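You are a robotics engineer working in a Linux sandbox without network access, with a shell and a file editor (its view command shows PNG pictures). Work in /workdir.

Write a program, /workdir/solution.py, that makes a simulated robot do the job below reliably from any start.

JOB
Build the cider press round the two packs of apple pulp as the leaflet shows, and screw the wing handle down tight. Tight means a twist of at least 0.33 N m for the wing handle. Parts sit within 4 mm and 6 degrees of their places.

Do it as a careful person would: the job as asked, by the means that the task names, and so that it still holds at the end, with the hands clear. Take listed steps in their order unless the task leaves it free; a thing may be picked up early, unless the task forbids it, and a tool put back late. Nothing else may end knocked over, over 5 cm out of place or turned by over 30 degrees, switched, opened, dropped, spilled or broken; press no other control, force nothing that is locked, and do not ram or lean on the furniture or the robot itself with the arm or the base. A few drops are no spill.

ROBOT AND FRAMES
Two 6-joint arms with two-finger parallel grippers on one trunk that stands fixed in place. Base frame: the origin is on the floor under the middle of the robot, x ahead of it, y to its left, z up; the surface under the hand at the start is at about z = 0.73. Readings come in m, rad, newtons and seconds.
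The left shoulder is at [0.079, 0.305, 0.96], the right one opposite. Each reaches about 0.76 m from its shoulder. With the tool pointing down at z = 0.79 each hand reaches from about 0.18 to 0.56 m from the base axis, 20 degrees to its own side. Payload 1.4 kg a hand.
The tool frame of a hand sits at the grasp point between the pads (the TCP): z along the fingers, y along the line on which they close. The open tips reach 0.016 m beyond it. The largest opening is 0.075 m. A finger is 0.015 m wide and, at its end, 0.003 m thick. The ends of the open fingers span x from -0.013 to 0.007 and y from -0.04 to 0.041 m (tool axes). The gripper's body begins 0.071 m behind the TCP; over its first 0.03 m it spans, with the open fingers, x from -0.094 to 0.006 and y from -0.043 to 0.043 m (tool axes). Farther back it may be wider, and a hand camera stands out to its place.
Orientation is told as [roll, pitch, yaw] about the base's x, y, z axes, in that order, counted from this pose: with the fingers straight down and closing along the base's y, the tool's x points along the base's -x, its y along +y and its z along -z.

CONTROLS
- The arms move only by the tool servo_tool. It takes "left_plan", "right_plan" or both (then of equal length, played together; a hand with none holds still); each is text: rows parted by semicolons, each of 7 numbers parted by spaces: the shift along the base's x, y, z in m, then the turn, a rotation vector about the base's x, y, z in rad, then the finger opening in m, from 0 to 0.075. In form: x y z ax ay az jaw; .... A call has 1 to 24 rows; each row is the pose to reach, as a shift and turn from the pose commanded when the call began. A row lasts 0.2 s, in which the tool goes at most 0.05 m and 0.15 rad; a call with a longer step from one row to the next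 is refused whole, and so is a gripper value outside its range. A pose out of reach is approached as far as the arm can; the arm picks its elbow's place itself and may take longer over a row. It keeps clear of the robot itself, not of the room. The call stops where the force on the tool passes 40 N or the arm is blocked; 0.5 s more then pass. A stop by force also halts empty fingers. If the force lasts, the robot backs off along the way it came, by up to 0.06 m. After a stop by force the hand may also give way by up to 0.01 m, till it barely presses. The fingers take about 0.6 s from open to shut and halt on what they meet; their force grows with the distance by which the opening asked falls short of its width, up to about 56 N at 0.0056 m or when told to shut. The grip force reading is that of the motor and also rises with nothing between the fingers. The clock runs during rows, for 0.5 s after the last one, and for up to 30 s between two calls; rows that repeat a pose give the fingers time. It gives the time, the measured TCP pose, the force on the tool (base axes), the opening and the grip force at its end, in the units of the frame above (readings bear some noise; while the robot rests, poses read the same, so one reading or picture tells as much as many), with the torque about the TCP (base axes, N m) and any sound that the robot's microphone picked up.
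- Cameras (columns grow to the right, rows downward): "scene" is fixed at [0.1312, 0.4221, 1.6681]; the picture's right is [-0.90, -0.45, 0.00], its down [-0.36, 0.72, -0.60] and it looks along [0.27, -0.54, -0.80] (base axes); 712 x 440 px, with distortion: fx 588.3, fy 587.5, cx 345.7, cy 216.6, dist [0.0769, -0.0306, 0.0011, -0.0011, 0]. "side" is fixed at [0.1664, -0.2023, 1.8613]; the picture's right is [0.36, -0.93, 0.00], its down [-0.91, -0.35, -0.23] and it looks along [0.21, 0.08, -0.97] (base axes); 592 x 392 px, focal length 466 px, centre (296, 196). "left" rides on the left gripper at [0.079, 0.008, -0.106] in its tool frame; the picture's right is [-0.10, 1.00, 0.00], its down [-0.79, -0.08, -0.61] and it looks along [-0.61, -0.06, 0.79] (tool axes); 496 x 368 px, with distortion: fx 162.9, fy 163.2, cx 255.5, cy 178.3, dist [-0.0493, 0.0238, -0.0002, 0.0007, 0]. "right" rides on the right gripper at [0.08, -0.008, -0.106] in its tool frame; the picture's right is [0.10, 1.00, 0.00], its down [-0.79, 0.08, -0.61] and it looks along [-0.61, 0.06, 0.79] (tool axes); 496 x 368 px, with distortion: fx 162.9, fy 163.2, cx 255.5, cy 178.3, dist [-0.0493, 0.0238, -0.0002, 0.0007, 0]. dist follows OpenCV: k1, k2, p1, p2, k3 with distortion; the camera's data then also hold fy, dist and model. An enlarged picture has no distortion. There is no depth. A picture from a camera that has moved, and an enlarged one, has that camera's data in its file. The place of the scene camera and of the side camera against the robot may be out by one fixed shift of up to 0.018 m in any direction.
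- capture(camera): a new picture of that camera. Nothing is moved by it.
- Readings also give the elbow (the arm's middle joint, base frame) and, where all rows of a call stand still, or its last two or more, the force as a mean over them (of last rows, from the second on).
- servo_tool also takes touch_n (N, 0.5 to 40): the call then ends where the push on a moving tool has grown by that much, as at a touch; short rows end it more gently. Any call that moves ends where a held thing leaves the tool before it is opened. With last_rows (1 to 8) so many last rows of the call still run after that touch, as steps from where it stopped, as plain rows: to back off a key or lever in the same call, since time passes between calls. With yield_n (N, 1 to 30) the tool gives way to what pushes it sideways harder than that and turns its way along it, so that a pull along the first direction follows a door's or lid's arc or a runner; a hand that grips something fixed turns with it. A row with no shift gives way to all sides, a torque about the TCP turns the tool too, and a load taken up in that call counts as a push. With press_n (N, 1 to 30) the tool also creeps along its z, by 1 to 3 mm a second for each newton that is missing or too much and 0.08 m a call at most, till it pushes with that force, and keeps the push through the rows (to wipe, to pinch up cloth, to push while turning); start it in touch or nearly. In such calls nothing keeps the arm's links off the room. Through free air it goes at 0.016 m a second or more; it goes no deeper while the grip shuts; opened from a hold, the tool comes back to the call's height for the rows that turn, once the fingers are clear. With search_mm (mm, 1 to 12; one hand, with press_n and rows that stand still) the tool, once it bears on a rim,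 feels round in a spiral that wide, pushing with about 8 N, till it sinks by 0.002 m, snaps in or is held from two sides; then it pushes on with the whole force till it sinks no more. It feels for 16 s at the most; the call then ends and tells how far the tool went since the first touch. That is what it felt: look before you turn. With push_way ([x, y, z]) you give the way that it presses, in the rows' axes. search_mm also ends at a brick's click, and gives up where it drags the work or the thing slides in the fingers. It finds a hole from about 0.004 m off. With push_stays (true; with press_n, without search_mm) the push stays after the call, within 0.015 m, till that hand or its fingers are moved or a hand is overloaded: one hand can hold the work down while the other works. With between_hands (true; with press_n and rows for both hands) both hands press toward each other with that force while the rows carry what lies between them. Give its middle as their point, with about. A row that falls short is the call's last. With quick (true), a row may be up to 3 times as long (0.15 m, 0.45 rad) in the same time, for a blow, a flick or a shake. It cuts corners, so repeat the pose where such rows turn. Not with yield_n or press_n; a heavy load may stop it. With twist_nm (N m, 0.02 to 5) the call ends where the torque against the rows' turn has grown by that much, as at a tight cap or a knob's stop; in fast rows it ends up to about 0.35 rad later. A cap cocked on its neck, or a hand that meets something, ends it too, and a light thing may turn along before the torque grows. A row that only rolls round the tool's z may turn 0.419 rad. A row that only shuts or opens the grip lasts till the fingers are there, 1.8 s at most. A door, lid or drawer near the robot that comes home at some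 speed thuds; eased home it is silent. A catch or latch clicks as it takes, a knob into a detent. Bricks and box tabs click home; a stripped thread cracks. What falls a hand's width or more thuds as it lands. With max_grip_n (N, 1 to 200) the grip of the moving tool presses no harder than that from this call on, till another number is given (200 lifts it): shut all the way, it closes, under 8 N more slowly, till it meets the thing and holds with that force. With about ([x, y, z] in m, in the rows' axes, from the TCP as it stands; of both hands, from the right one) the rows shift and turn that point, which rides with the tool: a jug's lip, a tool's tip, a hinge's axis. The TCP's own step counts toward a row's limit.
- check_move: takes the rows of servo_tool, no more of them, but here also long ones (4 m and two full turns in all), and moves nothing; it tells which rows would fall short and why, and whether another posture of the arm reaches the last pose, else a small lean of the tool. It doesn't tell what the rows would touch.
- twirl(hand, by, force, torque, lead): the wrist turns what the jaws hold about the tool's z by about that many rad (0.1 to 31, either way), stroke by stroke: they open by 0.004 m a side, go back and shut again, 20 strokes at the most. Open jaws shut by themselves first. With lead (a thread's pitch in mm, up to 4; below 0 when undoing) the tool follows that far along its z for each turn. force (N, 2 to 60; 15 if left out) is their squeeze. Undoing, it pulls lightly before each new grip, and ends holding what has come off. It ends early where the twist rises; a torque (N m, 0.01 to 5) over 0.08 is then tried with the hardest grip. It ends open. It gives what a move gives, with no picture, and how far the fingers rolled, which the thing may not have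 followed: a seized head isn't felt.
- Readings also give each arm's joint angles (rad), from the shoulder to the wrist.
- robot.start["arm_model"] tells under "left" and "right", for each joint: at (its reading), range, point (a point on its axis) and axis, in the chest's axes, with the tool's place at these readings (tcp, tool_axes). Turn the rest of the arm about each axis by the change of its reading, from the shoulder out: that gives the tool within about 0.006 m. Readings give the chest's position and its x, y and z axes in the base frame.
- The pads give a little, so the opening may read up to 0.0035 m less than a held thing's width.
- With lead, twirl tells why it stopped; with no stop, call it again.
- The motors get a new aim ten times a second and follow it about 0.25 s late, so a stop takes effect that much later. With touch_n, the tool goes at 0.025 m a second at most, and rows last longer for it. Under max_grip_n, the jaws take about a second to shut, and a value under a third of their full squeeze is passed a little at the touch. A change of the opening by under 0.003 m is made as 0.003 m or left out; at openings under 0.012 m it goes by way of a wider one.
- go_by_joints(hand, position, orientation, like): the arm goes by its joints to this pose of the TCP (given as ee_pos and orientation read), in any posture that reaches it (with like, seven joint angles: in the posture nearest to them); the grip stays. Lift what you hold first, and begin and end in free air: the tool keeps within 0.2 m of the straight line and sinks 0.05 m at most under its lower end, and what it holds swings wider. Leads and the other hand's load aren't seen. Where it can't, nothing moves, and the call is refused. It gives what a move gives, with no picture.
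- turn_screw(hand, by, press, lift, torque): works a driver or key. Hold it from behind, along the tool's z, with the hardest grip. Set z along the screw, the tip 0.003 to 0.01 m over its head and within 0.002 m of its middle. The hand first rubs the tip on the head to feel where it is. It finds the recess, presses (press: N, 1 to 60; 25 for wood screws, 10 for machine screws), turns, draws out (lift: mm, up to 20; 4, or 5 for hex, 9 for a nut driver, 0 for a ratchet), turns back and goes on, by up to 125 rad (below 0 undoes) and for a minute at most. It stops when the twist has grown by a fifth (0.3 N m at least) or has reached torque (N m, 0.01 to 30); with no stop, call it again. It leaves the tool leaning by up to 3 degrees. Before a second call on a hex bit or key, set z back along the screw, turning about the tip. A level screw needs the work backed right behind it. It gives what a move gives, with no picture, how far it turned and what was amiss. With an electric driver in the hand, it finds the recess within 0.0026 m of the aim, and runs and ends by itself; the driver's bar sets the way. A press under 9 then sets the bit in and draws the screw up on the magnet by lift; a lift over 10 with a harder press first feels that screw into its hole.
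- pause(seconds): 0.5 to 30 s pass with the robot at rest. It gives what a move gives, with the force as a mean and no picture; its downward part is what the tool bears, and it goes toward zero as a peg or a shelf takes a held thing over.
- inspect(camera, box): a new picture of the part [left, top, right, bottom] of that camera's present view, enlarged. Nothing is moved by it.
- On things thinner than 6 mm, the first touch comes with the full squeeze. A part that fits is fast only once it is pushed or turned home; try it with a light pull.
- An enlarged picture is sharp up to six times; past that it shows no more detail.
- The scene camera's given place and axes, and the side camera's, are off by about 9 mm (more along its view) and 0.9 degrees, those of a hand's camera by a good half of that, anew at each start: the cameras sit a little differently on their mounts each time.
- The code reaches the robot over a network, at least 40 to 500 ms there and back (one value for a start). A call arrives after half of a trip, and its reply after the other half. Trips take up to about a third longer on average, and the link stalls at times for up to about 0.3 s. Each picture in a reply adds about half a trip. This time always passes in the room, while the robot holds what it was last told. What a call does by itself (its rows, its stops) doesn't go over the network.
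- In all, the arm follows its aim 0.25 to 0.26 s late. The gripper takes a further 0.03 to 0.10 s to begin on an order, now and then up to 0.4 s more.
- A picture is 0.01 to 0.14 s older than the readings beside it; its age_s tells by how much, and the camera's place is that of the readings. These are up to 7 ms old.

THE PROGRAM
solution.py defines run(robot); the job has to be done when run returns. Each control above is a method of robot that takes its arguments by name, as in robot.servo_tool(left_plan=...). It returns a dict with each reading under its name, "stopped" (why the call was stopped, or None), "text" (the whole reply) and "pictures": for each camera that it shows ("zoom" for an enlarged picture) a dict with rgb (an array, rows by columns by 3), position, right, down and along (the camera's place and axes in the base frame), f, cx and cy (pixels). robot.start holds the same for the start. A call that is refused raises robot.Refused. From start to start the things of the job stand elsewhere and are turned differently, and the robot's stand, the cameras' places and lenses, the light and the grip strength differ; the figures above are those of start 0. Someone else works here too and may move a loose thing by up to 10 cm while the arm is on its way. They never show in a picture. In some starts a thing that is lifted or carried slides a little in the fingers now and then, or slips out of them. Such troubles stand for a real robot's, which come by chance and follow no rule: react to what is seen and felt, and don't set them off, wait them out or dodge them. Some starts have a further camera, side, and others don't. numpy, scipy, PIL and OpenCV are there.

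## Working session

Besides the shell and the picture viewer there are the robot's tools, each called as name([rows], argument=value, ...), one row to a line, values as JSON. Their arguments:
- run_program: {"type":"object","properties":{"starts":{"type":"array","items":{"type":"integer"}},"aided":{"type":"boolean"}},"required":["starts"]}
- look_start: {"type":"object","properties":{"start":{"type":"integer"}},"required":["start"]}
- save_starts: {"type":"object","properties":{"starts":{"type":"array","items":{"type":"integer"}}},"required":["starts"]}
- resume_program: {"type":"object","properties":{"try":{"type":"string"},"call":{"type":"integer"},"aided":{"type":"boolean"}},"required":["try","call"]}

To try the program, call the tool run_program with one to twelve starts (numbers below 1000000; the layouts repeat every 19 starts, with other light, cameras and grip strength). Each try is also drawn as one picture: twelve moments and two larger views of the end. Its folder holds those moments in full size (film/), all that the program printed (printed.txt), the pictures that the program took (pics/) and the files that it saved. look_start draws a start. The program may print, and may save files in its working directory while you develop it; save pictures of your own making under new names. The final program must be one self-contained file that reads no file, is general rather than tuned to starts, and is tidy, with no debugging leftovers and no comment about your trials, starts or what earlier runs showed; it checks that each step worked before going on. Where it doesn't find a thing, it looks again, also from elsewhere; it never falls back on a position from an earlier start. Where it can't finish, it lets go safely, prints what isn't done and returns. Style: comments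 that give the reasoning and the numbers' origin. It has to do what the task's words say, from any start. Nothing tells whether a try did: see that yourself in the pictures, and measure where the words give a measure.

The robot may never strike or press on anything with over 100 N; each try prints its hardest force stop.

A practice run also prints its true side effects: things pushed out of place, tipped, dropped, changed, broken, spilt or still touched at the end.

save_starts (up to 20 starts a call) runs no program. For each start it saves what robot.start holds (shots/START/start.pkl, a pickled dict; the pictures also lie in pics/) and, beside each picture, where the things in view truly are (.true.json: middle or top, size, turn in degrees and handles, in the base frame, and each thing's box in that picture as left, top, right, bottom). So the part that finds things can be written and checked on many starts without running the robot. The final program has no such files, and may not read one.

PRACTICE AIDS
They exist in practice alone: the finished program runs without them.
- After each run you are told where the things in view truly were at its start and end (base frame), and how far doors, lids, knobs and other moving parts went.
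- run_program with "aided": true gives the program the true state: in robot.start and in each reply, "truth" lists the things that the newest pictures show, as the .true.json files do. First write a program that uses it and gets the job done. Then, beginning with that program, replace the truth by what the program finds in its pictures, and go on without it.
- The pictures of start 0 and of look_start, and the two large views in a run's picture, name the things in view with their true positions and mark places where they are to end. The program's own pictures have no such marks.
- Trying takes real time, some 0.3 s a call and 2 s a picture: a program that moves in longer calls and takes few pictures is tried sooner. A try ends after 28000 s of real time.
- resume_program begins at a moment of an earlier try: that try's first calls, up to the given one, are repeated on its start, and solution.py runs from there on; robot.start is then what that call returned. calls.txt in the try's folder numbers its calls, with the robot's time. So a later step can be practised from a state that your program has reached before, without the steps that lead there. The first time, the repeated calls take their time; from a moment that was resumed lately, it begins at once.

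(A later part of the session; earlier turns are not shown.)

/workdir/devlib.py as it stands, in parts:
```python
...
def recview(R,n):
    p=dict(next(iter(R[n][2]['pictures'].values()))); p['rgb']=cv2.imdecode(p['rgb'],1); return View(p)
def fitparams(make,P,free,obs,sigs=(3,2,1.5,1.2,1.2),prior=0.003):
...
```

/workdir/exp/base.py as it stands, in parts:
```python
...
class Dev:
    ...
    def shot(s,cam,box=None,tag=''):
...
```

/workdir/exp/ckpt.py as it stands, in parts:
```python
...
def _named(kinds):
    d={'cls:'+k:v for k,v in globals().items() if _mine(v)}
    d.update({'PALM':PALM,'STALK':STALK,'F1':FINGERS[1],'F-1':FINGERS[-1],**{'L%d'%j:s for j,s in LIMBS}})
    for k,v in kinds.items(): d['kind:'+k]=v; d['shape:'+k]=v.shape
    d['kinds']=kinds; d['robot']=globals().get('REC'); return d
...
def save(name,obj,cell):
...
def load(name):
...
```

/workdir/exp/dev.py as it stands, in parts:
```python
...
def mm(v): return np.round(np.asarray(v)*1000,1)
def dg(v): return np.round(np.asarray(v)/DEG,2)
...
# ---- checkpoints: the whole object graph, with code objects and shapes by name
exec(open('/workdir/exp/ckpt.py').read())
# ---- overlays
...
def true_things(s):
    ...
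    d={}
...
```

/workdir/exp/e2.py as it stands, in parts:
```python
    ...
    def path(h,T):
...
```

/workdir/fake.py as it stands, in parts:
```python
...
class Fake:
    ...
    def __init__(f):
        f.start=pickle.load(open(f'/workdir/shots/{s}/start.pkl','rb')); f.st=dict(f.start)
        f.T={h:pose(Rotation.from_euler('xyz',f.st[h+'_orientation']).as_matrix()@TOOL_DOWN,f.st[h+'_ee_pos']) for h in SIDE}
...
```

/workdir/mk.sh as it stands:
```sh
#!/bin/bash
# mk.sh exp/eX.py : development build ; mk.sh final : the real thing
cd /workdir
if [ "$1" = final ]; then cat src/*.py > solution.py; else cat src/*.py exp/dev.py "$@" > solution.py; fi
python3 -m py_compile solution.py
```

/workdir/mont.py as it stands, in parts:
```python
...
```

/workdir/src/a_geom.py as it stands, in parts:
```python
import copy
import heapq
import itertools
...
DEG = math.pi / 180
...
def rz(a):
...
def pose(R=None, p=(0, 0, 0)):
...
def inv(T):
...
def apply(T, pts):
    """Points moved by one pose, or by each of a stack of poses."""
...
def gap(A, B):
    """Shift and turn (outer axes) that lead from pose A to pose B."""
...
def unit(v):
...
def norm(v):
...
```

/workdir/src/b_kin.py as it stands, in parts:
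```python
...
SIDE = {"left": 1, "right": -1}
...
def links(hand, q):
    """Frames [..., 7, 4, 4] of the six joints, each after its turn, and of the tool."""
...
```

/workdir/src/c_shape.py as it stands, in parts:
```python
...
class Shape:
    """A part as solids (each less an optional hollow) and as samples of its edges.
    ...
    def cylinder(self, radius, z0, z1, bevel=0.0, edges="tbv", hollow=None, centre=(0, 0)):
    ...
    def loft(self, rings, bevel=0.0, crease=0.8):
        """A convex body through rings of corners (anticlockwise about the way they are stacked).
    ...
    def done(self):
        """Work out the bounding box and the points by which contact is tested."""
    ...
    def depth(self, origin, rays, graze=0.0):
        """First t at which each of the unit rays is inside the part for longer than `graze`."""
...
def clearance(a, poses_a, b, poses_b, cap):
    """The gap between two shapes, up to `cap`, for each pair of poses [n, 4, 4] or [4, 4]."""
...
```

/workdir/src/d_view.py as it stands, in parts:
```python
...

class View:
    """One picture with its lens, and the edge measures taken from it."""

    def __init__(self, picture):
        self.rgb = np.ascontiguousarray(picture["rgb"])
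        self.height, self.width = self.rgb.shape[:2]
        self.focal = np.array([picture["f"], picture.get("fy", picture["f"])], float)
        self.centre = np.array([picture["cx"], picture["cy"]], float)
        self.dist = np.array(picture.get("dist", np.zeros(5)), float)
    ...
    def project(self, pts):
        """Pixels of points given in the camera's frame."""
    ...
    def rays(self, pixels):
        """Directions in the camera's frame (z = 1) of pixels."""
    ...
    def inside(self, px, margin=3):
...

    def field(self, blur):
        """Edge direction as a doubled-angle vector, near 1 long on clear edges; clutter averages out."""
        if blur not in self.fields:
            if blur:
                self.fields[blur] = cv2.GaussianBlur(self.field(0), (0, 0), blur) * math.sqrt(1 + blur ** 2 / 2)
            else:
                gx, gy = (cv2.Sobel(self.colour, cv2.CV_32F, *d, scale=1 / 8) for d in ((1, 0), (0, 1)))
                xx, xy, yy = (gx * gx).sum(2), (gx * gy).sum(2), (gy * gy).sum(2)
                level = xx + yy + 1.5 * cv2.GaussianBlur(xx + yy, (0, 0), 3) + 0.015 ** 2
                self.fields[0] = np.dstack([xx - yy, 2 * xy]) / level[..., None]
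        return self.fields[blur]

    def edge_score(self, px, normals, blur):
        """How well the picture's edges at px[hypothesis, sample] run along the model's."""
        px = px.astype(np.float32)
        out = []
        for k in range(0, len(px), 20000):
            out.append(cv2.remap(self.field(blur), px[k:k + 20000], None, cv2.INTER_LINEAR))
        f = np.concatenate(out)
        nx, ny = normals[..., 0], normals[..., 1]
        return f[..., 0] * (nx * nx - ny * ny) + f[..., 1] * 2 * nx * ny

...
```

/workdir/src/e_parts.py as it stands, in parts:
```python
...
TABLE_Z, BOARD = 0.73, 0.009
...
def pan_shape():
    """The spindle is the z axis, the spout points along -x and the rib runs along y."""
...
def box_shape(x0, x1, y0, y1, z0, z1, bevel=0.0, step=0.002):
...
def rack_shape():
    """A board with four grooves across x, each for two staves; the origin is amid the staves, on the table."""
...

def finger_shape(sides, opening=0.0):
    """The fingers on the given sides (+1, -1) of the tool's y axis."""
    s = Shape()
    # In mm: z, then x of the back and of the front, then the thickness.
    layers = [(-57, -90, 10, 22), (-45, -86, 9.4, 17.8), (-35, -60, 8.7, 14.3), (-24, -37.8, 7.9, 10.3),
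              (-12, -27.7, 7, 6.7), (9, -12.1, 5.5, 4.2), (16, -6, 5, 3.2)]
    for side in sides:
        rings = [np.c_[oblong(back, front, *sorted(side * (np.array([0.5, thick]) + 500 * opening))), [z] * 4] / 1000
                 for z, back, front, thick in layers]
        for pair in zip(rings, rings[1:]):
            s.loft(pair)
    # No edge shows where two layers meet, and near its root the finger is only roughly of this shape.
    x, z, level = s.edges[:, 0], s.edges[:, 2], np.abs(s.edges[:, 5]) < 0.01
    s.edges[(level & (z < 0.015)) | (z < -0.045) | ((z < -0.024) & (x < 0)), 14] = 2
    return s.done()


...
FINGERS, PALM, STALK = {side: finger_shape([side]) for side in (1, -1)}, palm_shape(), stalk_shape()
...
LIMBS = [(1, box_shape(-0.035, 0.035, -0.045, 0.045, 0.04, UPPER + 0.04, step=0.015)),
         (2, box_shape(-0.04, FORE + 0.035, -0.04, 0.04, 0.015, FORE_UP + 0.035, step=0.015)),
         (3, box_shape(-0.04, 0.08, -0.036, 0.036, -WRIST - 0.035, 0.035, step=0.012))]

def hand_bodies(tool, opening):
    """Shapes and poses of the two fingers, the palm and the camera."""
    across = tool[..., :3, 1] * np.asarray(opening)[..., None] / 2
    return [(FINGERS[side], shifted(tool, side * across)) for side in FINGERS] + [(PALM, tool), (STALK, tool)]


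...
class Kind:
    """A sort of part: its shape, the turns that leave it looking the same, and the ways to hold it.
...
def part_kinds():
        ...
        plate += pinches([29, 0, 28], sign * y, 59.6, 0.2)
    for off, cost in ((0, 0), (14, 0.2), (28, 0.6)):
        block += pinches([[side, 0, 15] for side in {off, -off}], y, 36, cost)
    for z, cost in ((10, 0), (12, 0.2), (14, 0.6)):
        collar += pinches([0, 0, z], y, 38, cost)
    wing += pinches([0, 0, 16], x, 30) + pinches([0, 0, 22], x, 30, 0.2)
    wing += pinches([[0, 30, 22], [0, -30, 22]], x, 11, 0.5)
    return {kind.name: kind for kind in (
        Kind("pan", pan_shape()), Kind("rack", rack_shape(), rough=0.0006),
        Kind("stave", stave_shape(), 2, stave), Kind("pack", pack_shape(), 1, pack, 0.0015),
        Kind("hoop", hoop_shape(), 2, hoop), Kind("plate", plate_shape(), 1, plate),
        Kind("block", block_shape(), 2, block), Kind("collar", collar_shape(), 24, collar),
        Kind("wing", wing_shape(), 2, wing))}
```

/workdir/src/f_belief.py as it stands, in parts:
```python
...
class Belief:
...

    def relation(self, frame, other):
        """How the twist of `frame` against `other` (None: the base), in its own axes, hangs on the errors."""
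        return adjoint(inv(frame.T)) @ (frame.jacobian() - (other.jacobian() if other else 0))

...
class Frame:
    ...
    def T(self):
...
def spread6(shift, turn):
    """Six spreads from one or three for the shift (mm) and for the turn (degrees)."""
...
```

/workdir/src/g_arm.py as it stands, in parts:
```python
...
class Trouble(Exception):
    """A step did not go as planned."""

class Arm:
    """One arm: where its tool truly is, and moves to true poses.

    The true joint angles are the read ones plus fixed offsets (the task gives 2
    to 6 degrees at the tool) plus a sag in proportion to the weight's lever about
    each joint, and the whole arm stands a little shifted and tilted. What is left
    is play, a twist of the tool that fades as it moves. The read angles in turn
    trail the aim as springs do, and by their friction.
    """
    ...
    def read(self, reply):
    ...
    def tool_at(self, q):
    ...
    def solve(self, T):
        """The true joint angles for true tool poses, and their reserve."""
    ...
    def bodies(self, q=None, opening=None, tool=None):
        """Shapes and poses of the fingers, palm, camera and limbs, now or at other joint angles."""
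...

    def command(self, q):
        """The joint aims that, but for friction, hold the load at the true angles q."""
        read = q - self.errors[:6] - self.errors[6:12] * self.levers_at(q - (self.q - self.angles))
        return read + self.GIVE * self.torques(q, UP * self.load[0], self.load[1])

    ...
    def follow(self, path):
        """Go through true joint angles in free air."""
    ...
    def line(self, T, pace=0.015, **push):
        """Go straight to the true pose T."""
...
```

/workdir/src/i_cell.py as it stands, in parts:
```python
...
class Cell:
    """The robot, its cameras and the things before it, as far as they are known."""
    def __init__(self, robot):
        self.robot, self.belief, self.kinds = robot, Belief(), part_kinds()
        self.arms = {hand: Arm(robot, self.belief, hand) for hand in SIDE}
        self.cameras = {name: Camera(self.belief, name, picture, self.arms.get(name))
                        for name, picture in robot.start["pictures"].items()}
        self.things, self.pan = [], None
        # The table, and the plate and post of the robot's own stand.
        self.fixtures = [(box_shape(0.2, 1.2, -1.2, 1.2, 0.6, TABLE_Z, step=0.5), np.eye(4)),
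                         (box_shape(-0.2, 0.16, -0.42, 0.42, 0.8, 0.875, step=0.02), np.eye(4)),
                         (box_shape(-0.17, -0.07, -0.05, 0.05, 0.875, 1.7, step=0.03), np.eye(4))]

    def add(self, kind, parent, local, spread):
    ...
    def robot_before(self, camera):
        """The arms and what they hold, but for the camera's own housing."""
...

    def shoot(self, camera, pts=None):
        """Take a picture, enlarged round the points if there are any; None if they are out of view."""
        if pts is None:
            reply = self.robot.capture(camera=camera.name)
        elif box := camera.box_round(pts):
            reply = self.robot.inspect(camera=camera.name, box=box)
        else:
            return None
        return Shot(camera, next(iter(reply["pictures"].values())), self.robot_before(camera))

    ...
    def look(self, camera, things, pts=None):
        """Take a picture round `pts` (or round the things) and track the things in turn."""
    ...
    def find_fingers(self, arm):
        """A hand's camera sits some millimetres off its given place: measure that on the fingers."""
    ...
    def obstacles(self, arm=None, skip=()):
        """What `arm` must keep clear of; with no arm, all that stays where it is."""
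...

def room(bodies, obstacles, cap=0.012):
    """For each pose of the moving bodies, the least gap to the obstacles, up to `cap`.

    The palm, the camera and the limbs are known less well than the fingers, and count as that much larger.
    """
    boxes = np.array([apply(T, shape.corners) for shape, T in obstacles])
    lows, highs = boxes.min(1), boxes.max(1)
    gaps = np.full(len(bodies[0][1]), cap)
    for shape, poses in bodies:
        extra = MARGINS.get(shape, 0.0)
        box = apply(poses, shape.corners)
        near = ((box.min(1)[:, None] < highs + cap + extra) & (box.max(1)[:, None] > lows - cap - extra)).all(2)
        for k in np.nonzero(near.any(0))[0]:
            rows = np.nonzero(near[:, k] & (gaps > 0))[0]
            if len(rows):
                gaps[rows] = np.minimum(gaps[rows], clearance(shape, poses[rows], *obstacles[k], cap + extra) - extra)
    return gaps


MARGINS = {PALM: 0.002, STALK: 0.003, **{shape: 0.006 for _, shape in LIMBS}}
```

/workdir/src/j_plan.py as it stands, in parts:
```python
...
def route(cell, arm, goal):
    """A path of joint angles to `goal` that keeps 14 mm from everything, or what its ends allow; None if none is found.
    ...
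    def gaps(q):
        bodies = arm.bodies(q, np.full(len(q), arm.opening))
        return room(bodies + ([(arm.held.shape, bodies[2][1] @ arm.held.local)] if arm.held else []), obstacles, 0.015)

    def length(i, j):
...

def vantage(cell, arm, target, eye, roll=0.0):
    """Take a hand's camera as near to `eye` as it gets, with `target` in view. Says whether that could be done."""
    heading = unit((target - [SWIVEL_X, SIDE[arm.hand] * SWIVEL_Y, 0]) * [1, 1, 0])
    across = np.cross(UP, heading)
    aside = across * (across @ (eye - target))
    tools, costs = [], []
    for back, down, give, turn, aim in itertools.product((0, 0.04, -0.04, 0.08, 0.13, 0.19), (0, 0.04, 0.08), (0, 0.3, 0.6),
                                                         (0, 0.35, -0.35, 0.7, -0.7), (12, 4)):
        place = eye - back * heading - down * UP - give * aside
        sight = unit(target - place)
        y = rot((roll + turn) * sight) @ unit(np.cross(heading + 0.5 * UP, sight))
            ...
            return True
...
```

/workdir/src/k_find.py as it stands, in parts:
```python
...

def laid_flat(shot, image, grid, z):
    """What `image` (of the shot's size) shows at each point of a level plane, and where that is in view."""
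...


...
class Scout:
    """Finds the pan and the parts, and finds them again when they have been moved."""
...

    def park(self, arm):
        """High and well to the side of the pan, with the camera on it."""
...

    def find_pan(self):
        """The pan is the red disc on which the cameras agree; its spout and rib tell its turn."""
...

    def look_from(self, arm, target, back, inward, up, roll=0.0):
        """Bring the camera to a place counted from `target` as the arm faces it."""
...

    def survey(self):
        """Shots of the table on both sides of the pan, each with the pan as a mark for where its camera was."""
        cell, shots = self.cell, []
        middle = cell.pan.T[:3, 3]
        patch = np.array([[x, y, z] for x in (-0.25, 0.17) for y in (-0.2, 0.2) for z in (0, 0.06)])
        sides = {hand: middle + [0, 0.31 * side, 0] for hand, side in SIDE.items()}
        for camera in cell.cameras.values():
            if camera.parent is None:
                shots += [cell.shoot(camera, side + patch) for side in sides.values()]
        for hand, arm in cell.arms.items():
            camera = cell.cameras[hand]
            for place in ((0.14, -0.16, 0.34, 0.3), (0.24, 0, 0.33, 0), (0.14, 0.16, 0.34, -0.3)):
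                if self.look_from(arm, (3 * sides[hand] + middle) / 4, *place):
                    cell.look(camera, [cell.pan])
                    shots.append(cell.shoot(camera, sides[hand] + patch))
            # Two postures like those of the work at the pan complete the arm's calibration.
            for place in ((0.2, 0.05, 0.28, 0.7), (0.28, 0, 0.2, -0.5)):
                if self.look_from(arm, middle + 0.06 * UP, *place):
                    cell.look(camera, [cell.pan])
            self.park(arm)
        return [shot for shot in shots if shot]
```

```bash
cd /workdir && cat > /tmp/t8.py <<'E'
import sys,re; sys.path.insert(0,'/workdir')
from devlib import *
out=[o for o in pickle.load(open('runs/011_start4/chk.pkl','rb')) if o]
class R: pass
r=R(); r.start=pickle.load(open(f'/workdir/shots/4/start.pkl','rb')); c=Cell(r); arm=c.arms['left']
print([o[1] for o in out if 'body' in o[1]][0])
names=['f1','f2','palm','stalk','upper','fore','wrist']
def gaps(q,obst):
    B=arm.bodies(q[None],np.array([.075])); return [clearance(s,T,*obst,0.15)[0] for s,T in B]
SH=Shape(0.01); SH.cylinder(0.05,0.875,1.0,centre=(0.07,0.3)); SH.done()
res=[]
for Q,t in out:
    m=re.search(r"row (\d+): the arm would meet the robot's body",t)
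    if 'other arm' in t: continue
    k=int(m.group(1))-1 if m else 23; q=Q[k]; B=arm.bodies(q[None],np.array([.075]))
    g=np.array([gaps(q,c.fixtures[1]),gaps(q,(SH,np.eye(4))),gaps(q,(B[4][0],B[4][1][0])),gaps(q,(B[5][0],B[5][1][0]))]); g[1:,4:6]=1; g[3,6]=1
    i,j=np.unravel_index(g.argmin(),g.shape); res.append((bool(m),['stand','shoulder','upper','fore'][i],names[j],g.min(),q))
for key in sorted({(r[1],r[2]) for r in res}):
    print(key,'hit',np.round(sorted(r[3]*1000 for r in res if r[0] and r[1:3]==key)),'\n      free',np.round(sorted(r[3]*1000 for r in res if not r[0] and r[1:3]==key))[:12])
E
python3 /tmp/t8.py
```

```text
left hand would fall short: row 21, 22, 23, 24 (row 21: the arm would meet the robot's body; short by 0.009 m and 0.052 rad; no clear posture reaches the last pose from here)
('fore', 'palm') hit [-20. -19. -19. -19. -19. -19. -19. -19. -19. -19. -19. -18. -18. -17. -17. -17. -17. -17. -17. -17. -17. -16. -16. -16. -16. -16. -16. -16. -16. -15. -15. -15. -14.
 -14. -14. -13. -11.  -9.  -5.] 
      free [-19. -19. -19. -19. -19. -19. -19. -19. -19. -19. -19. -19.]
('shoulder', 'stalk') hit [-29. -22. -19.] 
      free [-3.]
('shoulder', 'wrist') hit [] 
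      free [-22.]
('stand', 'f2') hit [-17.] 
      free [-12.  -5.]
('stand', 'stalk') hit [-37. -35. -32. -27. -23. -21. -11.  -9.  -9.  -9.  -4.] 
      free [-14. -12.  -8.]
('stand', 'wrist') hit [-33.] 
      free [-11.]
('upper', 'stalk') hit [-20. -20.] 
      free []
```

```bash
cd /workdir && sed -i 's/g\[3,6\]=1/g[3,6]=g[3,2]=1/' /tmp/t8.py && python3 /tmp/t8.py | tail -n +2
```

```text
('fore', 'stalk') hit [] 
      free [ 9.  9. 10. 10. 11. 12. 12. 12. 13. 14. 14. 15.]
('shoulder', 'f1') hit [-13.  -9.] 
      free [ 6. 15. 24. 26.]
('shoulder', 'f2') hit [2. 8.] 
      free [21. 41.]
('shoulder', 'palm') hit [2.] 
      free []
('shoulder', 'stalk') hit [-29. -22. -19. -16. -16. -16. -14. -14.  -9.  -8.  -8.  -8.] 
      free [-7. -3.  4. 13. 13. 16. 16. 31. 32. 39. 49.]
('shoulder', 'wrist') hit [] 
      free [-22. -13.  -3.   0.   0.   7.   7.   7.  11.  27.  44.  44.]
('stand', 'f1') hit [-15.  -3.   1.   1.   6.  10.] 
      free [-4.  5. 15.]
('stand', 'f2') hit [-17. -16.  -8.  -2.  -1.  -0.   1.   1.   3.] 
      free [-12.  -6.  -5.  -5.  16.  18.  19.  21.  22.  34.  44.  48.]
('stand', 'palm') hit [-11.  -5.   8.] 
      free [ 9. 20.]
('stand', 'stalk') hit [-37. -35. -32. -27. -23. -21. -11.  -9.  -9.  -9.  -4.] 
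      free [-14. -14. -12.  -8.  -4.  -1.   4.   5.  11.  13.  19.  21.]
('stand', 'wrist') hit [-33.  -6.] 
      free [-11.   9.]
('upper', 'stalk') hit [-20. -20. -17. -16. -16. -15. -14. -13. -11.] 
      free [-17.  13.  13.  23.]
('upper', 'wrist') hit [] 
      free [ 8.  8. 27. 41. 47. 47. 49. 54.]
```

```bash
cd /workdir && cat > /tmp/t9.py <<'E'
import sys; sys.path.insert(0,'/workdir')
from devlib import *
# leaflet: click-free estimate -> rectify on candidate planes
ims=[]
for s in (0,4,11):
    st=pickle.load(open(f'shots/{s}/start.pkl','rb'))
    for n in ('scene','side'):
        im=cv2.resize(st['pictures'][n]['rgb'][:,:,::-1],None,fx=1.3,fy=1.3); ims.append(im)
        for x in range(0,im.shape[1],65): cv2.putText(im,str(round(x/1.3)),(x,10),0,0.35,(0,255,255)); cv2.line(im,(x,0),(x,6),(0,255,255))
        for y in range(0,im.shape[0],65): cv2.putText(im,str(round(y/1.3)),(0,y),0,0.35,(0,255,255)); cv2.line(im,(0,y),(6,y),(0,255,255))
        cv2.imwrite(f'/tmp/l{s}{n}.png',im)
E
python3 /tmp/t9.py; python3 mont.py /tmp/m.jpg 2 0.9 /tmp/l0scene.png /tmp/l0side.png /tmp/l4scene.png /tmp/l4side.png /tmp/l11scene.png /tmp/l11side.png
```

```text
(no output)
```

View /tmp/m.jpg

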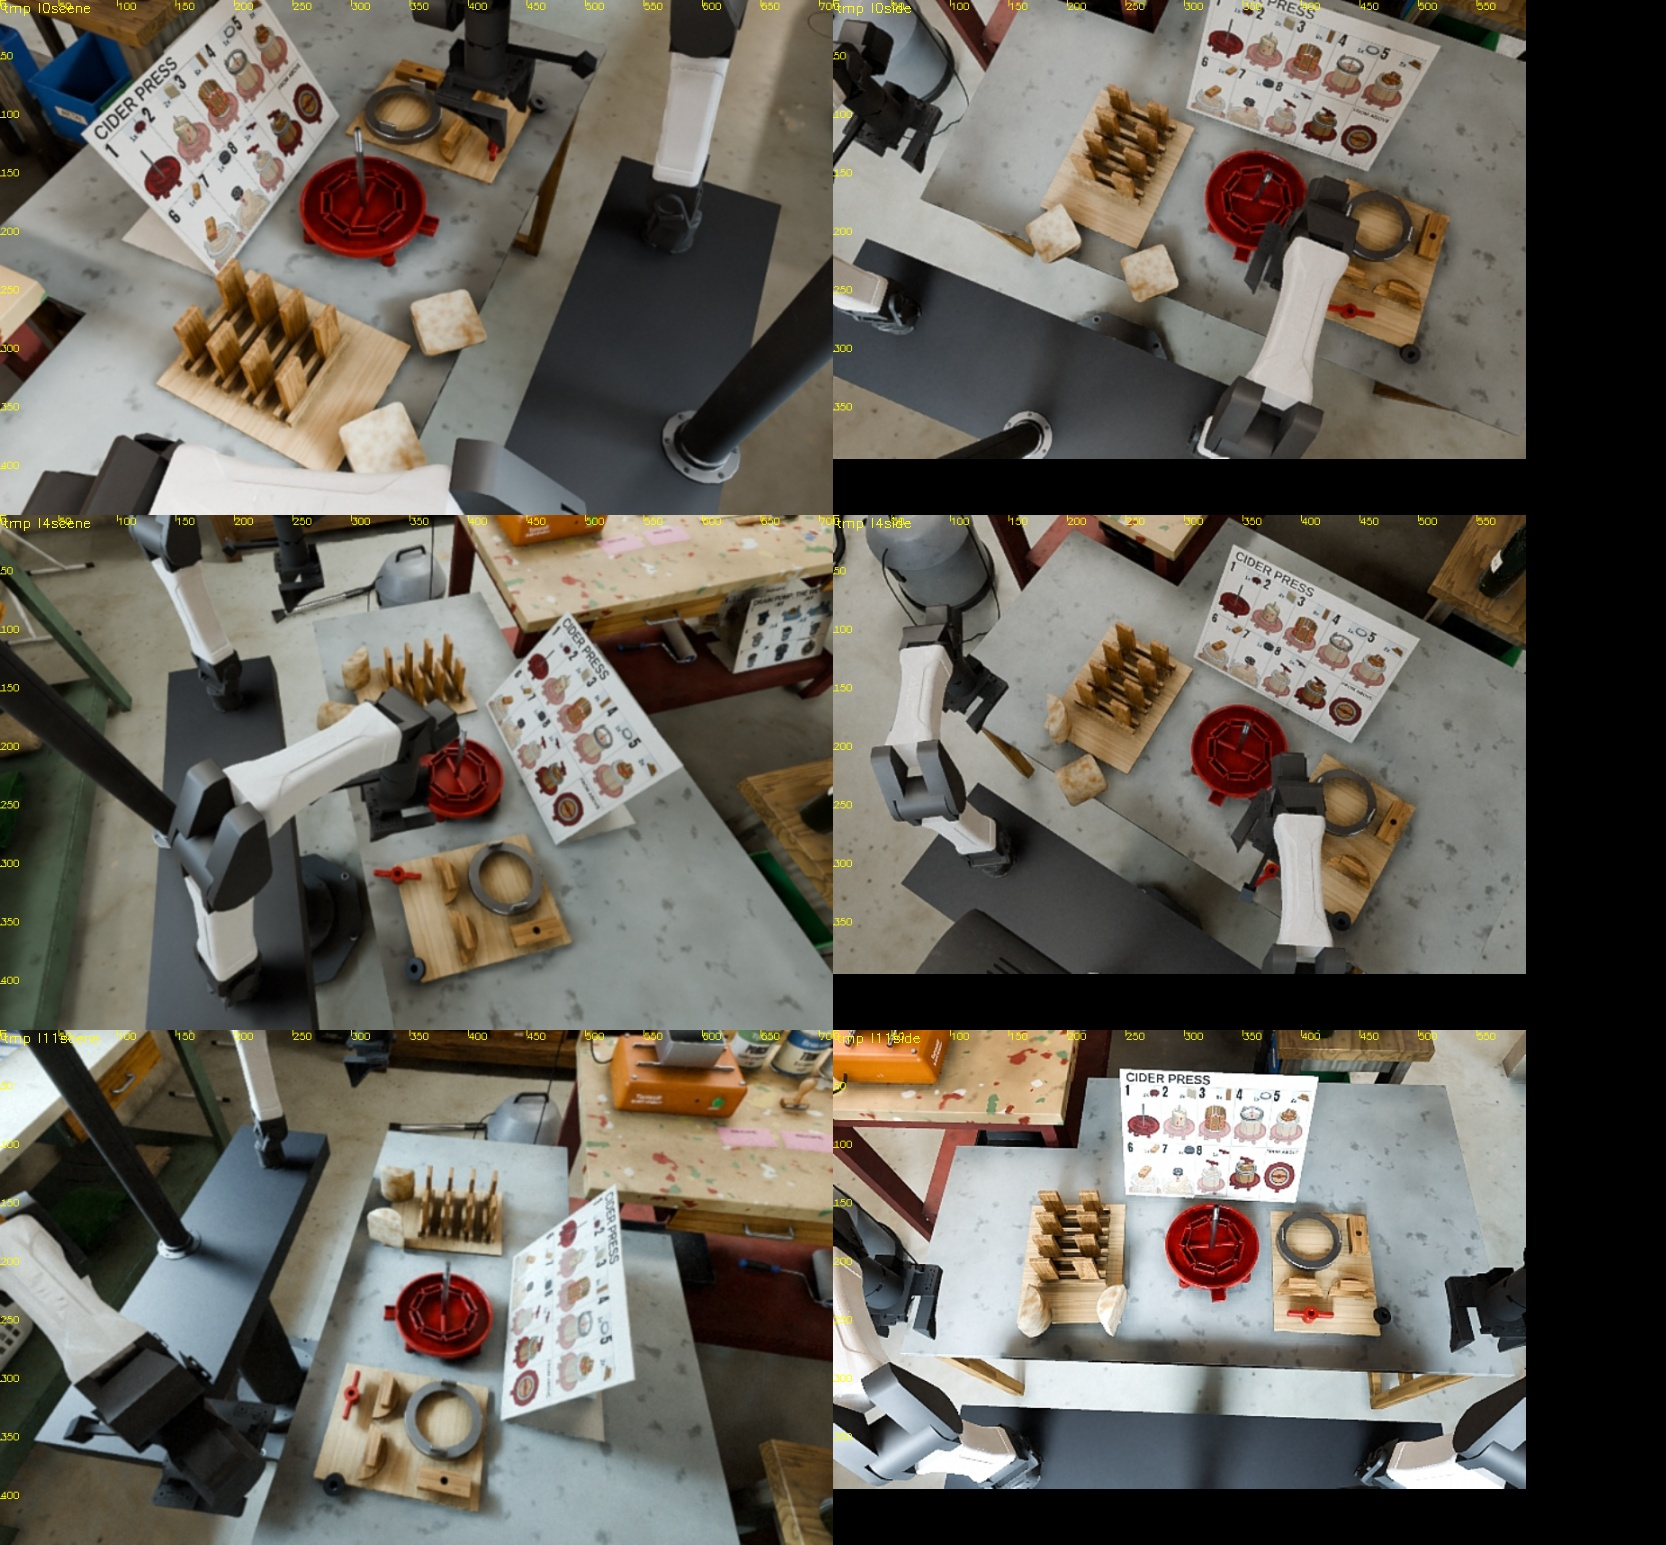

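```bash
cd /workdir && cat > /tmp/t9.py <<'E'
import sys; sys.path.insert(0,'/workdir')
from devlib import *
P={11:(1030,[(616,1186),(635,1380),(501,1419),(514,1251)],[(1120,1069),(1318,1076),(1296,1202),(1126,1194)]),4:(515,[(567,613),(683,767),(557,843),(486,707)],[(1234,545),(1419,639),(1352,742),(1193,660)])}
for s,(y0,a,b) in P.items():
    c,shots=load(f'runs/009_start{s}/survey.pkl'); out=[]
    for pa,pb in zip(a,b):
        A=np.zeros((3,3)); B=np.zeros(3)
        for n,p in (('scene',np.array(pa)-[0,y0]),('side',np.array(pb)-[833,y0])):
            cam=c.cameras[n]; d=unit(cam.T[:3,:3]@cam.lens.rays([p/1.17-.5])[0]); M=np.eye(3)-np.outer(d,d); A+=M; B+=M@cam.T[:3,3]
        out.append(np.linalg.solve(A,B)-c.pan.T[:3,3])
    o=np.array(out); print(s,np.round(o*1000),norm(o[0]-o[1]),norm(o[2]-o[3]),norm(o[1]-o[2]),norm(o[0]-o[3]))
E
python3 /tmp/t9.py
```

```text
11 [[ 308.  206.  261.]
 [ 290. -214.  264.]
 [ 137. -209.    8.]
 [ 149.  211.   22.]] 0.4205904885684347 0.420200840167526 0.2982036121244164 0.2869968430086863
4 [[ 312.  216.  257.]
 [ 317. -205.  256.]
 [ 161. -207.   11.]
 [ 162.  216.  -19.]] 0.420812124733911 0.4238430658892317 0.29041513254604795 0.3134219610234933
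```

```bash
cd /workdir && python3 - <<'E'
p='src/d_view.py'; s=open(p).read()
s=s.replace('''class View:''','''def edge_field(colour):
    """Edge direction as a doubled-angle vector, near 1 long on clear edges; clutter averages out."""
    gx, gy = (cv2.Sobel(colour, cv2.CV_32F, *d, scale=1 / 8) for d in ((1, 0), (0, 1)))
    xx, xy, yy = (gx * gx).sum(2), (gx * gy).sum(2), (gy * gy).sum(2)
    level = xx + yy + 1.5 * cv2.GaussianBlur(xx + yy, (0, 0), 3) + 0.015 ** 2
    return np.dstack([xx - yy, 2 * xy]) / level[..., None]


class View:''')
a=s.index('    def field(self'); b=s.index('    def edge_score')
s=s[:a]+'''    def field(self, blur):
        if blur not in self.fields:
            self.fields[blur] = cv2.GaussianBlur(edge_field(self.colour), (0, 0), blur) * math.sqrt(1 + blur ** 2 / 2)
        return self.fields[blur]

'''+s[b:]
open(p,'w').write(s)

p='src/f_belief.py'; s=open(p).read()
s=s.replace('''    def relation(self''','''    @contextlib.contextmanager
    def trial(self):
        """Whatever is taken in meanwhile is forgotten again."""
        cov, members, states = self.cov.copy(), list(self.members), [dict(vars(member)) for member in self.members]
        yield
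        self.cov, self.members = cov, members
        for member, state in zip(members, states):
            vars(member).update(state)

    def relation(self''')
open(p,'w').write(s)
p='src/a_geom.py'; s=open(p).read(); s=s.replace("import copy\n","import contextlib\nimport copy\n"); open(p,'w').write(s)

p='src/e_parts.py'; s=open(p).read()
s=s.replace('''def finger_shape(''','''def leaflet_shape():
    """An A3 card that leans back along x by 31 degrees, with its prop behind it."""
    s = Shape(0.012)
    s.loft([[[0.15, y, 0], [0, y, 0], [0.153, y, 0.2546]] for y in (-0.21, 0.21)])
    s.edges[s.edges[:, 0] > 0.601 * s.edges[:, 2] + 0.001, 14] = 2
    return s.done()


def finger_shape(''')
s=s.replace('''

def hand_bodies''','''
SHOULDER = Shape(0.01)
SHOULDER.cylinder(0.058, -0.085, 0.04, centre=(0.01, 0))
SHOULDER.done()
# The palm, the camera and the limbs are known less well than the fingers, and count as that much larger.
MARGINS = {PALM: 0.002, STALK: 0.003, **{shape: 0.006 for _, shape in LIMBS}}


def hand_bodies''')
s=s.replace('''Kind("pan", pan_shape()), Kind("rack", rack_shape(), rough=0.0006),''','''Kind("pan", pan_shape()), Kind("rack", rack_shape(), rough=0.0006), Kind("leaflet", leaflet_shape(), rough=0.002),
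        Kind("board", box_shape(-0.135, 0.135, -0.1225, 0.1225, 0, BOARD, 0.0005, 0.004), 2, rough=0.0006),''')
open(p,'w').write(s)

p='src/i_cell.py'; s=open(p).read()
a=s.index('def room(bodies'); roomsrc=s[a:s.index('MARGINS = {')]; s=s[:a].rstrip()+'\n'
s=s.replace("box_shape(-0.2, 0.16, -0.42, 0.42, 0.8, 0.875, step=0.02)","box_shape(-0.2, 0.168, -0.428, 0.428, 0.8, 0.883, step=0.02)")
open(p,'w').write(s)
roomsrc=roomsrc.replace('''up to `cap`.

    The palm, the camera and the limbs are known less well than the fingers, and count as that much larger.
    """''','''up to `cap`."""''')
p='src/g_arm.py'; s=open(p).read()
s=s.replace('''class Arm:''',roomsrc+'class Arm:')
s=s.replace('''    def command(self, q):''','''    def room(self, q, opening, obstacles, cap, load=None):
        """For each posture, the least gap to the obstacles and to the arm's own root; `load` is a shape and its grip."""
        bodies = self.bodies(q, np.broadcast_to(opening, len(q)))
        carried = [(load[0], bodies[2][1] @ load[1])] if load else []
        gaps = room(bodies + carried, obstacles, cap)
        for shape, poses in bodies[:4] + carried:
            for own in ((SHOULDER, self.stand @ links(self.hand, q)[:, 0]), bodies[4]):
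                gaps = np.minimum(gaps, clearance(shape, poses, *own, cap))
        return gaps

    def command(self, q):''')
open(p,'w').write(s)

p='src/j_plan.py'; s=open(p).read()
s=s.replace('''        bodies = arm.bodies(q, np.full(len(q), arm.opening))
        return room(bodies + ([(arm.held.shape, bodies[2][1] @ arm.held.local)] if arm.held else []), obstacles, 0.015)
''','''        return arm.room(q, arm.opening, obstacles, 0.015, arm.held and (arm.held.shape, arm.held.local))
''')
a=s.index('def vantage')
s=s[:a]+'''def good_postures(arm, merit):
    """Joint angles with the hand well over the table, best first by merit(q, frames); drawn at random and refined."""
    rng = np.random.default_rng(3)
    low, high = np.array([-1.3, -1.0, -1.0, -2.0, -1.15, -1.8]), np.array([1.3, 1.4, 1.2, -0.2, 1.15, 1.8])
    q, kept, merits = rng.uniform(low, high, (20000, 6)), np.zeros((0, 6)), np.zeros(0)
    for scatter in (0.2, 0.1, 0):
        frames = arm.stand @ links(arm.hand, q)
        up = (frames[:, 6, 2, 3] > TABLE_Z + 0.13) & (frames[:, 6, 0, 3] > 0.1)
        kept, merits = np.vstack([kept, q[up]]), np.r_[merits, merit(q[up], frames[up])]
        best = np.argsort(-merits)[:1500]
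        kept, merits = kept[best], merits[best]
        q = np.clip(np.repeat(kept[:150], 20, 0) + scatter * rng.normal(size=(3000, 6)), low, high)
    return kept


def take_posture(cell, arm, postures, shun=()):
    """Go to the first of the postures that has room, also from the bodies in `shun`, and a way to it."""
    for batch in np.array_split(postures, 30):
        roomy = arm.room(batch, 0.075, cell.obstacles(arm) + list(shun), 0.035) >= 0.035
        for q in batch[roomy][:2]:
            if path := route(cell, arm, q):
                return arm.follow(path)
    raise Trouble(f"no free place for the {arm.hand} arm")


def sight(camera, frames, pts):
    """For each posture, how finely a hand's camera sees level ground at the points (0: not at all), and its places."""
    eyes = frames[:, 6] @ camera.local
    rays = pts - eyes[:, None, :3, 3]
    in_tool, ranges = rays @ frames[:, 6, :3, :3], np.linalg.norm(rays, axis=2)
    # As the camera sees them, the fingers begin 30 degrees off the tool's z.
    free = camera.lens.inside(camera.lens.project(rays @ eyes[:, :3, :3]), 8) & (-in_tool[..., 0] < 0.55 * in_tool[..., 2])
    steep = np.maximum(-rays[..., 2] / ranges, 0)
    return free * np.sqrt(steep * 0.35 / np.maximum(ranges, 0.35)), eyes[:, :3, 3]


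def shadow(cell, frames, pts):
    """For each posture, the share of the fixed cameras' rays to the points that the arm cuts."""
    joints = frames[:, [1, 2, 3, 5, 6], :3, 3]
    knots = np.concatenate([joints, (joints[:, 1:] + joints[:, :-1]) / 2], 1)
    cut = []
    for eye in [camera.T[:3, 3] for camera in cell.cameras.values() if camera.parent is None]:
        rays = (pts - eye) / np.linalg.norm(pts - eye, axis=1, keepdims=True)
        aside = ((knots - eye) ** 2).sum(2)[..., None] - ((knots - eye) @ rays.T) ** 2
        cut.append((aside.min(1) < 0.08 ** 2).mean(1))
    return np.mean(cut, 0)


def vantage(cell, arm, pts, before):
    """Take a hand's camera to where it sees the points well, in another way than in the postures `before`."""
    def merit(q, frames):
        seen, eyes = sight(cell.cameras[arm.hand], frames, pts)
        merits = seen.mean(1) * (seen > 0).mean(1)
        for old in before:
            eye = (arm.tool_at(old) @ cell.cameras[arm.hand].local)[:3, 3]
            merits *= 1 - np.exp(-((eyes - eye) ** 2).sum(1) / 0.16 ** 2 - ((q - old) ** 2).sum(1) / 3.0 ** 2)
        return merits

    take_posture(cell, arm, good_postures(arm, merit))
    before.append(arm.q)


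def park(cell, arm, pts, shun=()):
    """Get an arm out of the way of the work at the points and of the fixed cameras, with its own camera on them."""
    middle = pts.mean(0)

    def merit(q, frames):
        hand = frames[:, [5, 6], :3, 3]
        away = np.linalg.norm((hand - middle)[..., :2], axis=2).min(1)
        aside = (SIDE[arm.hand] * (hand[..., 1] - middle[1])).min(1)
        near = np.maximum(0.3 - away, 0) + np.maximum(0.25 - aside, 0)
        return sight(cell.cameras[arm.hand], frames, pts)[0].mean(1) - 2 * shadow(cell, frames, pts) - 10 * near

    take_posture(cell, arm, good_postures(arm, merit), shun)
'''
open(p,'w').write(s)

p='src/k_find.py'; s=open(p).read()
a=s.index('    def park(self'); b=s.index('    def find_pan')
s=s[:a]+s[b:]
a=s.index('    def look_from')
s=s[:a]+'''    def survey(self):
        """Find the pan, then return shots of the table on both sides of it."""
        cell, shots = self.cell, []
        # Till the things are known, the hands keep over the height of the tallest.
        cell.fixtures.append((box_shape(0.25, 1.0, -0.9, 0.9, TABLE_Z, TABLE_Z + 0.21, step=0.1), np.eye(4)))
        for arm in cell.arms.values():
            arm.jaw = 0.075
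            park(cell, arm, patch([0.5, 0, TABLE_Z], 0.12, 0.25, 0.05))
            cell.find_fingers(arm)
        if not self.find_pan():
            raise Trouble("the pan is not to be seen")
        middle = cell.pan.T[:3, 3]
        cell.fixtures[-1] = box_shape(0.25, 1.0, -0.9, 0.9, TABLE_Z, TABLE_Z + 0.125, step=0.1), np.eye(4)
        leaflet = cell.add("leaflet", None, pose(None, middle + [0.15, 0, 0]), spread6([20, 20, 1], [0.2, 1.5, 4]))
        fixed = [camera for camera in cell.cameras.values() if camera.parent is None]
        for camera in fixed:
            cell.look(camera, [leaflet])
        for hand, arm in cell.arms.items():
            camera, before = cell.cameras[hand], [arm.q]
            side, pan = patch(middle + [-0.04, 0.32 * SIDE[hand], 0], 0.22, 0.19, 0.08), patch(middle, 0.1, 0.1, 0.15)
            pending = list(fixed)
            # The pan is a mark for where the camera is; two more postures round it complete the arm's calibration.
            for pts in (side, side, side, pan, pan, None):
                if pts is None:
                    park(cell, arm, pan)
                else:
                    vantage(cell, arm, pts, before)
                cell.look(camera, [cell.pan])
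                if pts is side:
                    shots.append(cell.shoot(camera, side))
                for other in list(pending):
                    if pts is None or cell.hidden(other, side).mean() < 0.04:
                        shots.append(cell.shoot(other, side))
                        pending.remove(other)
        del cell.fixtures[-1]
        return [shot for shot in shots if shot]
'''
s=s.replace('''def laid_flat''','''def patch(middle, half_x, half_y, height):
    """Points all through a box that stands on `middle`."""
    steps = np.linspace(-1, 1, 4)
    return np.array(list(itertools.product(half_x * steps, half_y * steps, (0, height)))) + middle


def laid_flat''')
open(p,'w').write(s)
p='src/i_cell.py'; s=open(p).read()
s=s.replace('''    def shoot(self''','''    def hidden(self, camera, pts):
        """Which of the points the arms hide from a camera, or hid in a shot."""
        rays = pts - camera.T[:3, 3]
        ranges = np.linalg.norm(rays, axis=1)
        bodies = camera.robot_then if isinstance(camera, Shot) else self.robot_before(camera)
        depths = [shape.depth(apply(inv(T), camera.T[:3, 3]), rays / ranges[:, None] @ T[:3, :3]) for shape, T, *_ in bodies]
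        return np.min(depths, 0) < ranges

    def shoot(self''')
open(p,'w').write(s)
p='exp/ckpt.py'; s=open(p).read(); s=s.replace("'PALM':PALM,","'PALM':PALM,'SH':SHOULDER,"); open(p,'w').write(s)
E
cat > exp/e6.py <<'E'
def main(robot,s):
    c=Cell(robot); sc=Scout(c)
    if 'fake' in os.getcwd():
        def fp(): c.pan=c.add('pan',None,pose(None,[0.5,0.1,0.73]),spread6(1,1)); return True
        sc.find_pan=fp
    shots=sc.survey(); t=[t for t in true_things(s) if 'pan' in t['name']][0]
    d=gap(pose(rz((t['yaw']+90)*DEG),[*t['centre'][:2],0.73])@pose(None,[0.0125,0,0]),c.pan.T); print('pan off',mm(d[0]),dg(d[1][2]),len(shots))
    save('survey.pkl',(c,shots),c)
E
./mk.sh exp/e6.py && python3 fake.py 0
```

```text
                           ~~~~~~~~~~~~~^^^^^^^^^^^^
  File "solution.py", line 1477, in good_postures
    kept, merits = np.vstack([kept, q[up]]), np.r_[merits, merit(q[up], frames[up])]
                                                           ~~~~~^^^^^^^^^^^^^^^^^^^
  File "solution.py", line 1540, in merit
    return sight(cell.cameras[arm.hand], frames, pts)[0].mean(1) - 2 * shadow(cell, frames, pts) - 10 * near
           ~~~~~~~~~~~~~~~~~~~~~~~~~~~~~~~~~~~~~~~~~~~~~~~~~~~~~~^~~~~~~~~~~~~~~~~~~~~~~~~~~~~~~
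ValueError: operands could not be broadcast together with shapes (11738,) (5,) 

1 s
```

```bash
cd /workdir && sed -i 's/frames\[:, \[1, 2, 3, 5, 6\], :3, 3\]/frames[..., :3, 3][:, [1, 2, 3, 5, 6]]/; s/hand = frames\[:, \[5, 6\], :3, 3\]/hand = frames[:, 5:, :3, 3]/' src/j_plan.py && ./mk.sh exp/e6.py && python3 fake.py 0
```

```text
pan off [-31.4 326.7   0. ] -6.0 10
6 s
```

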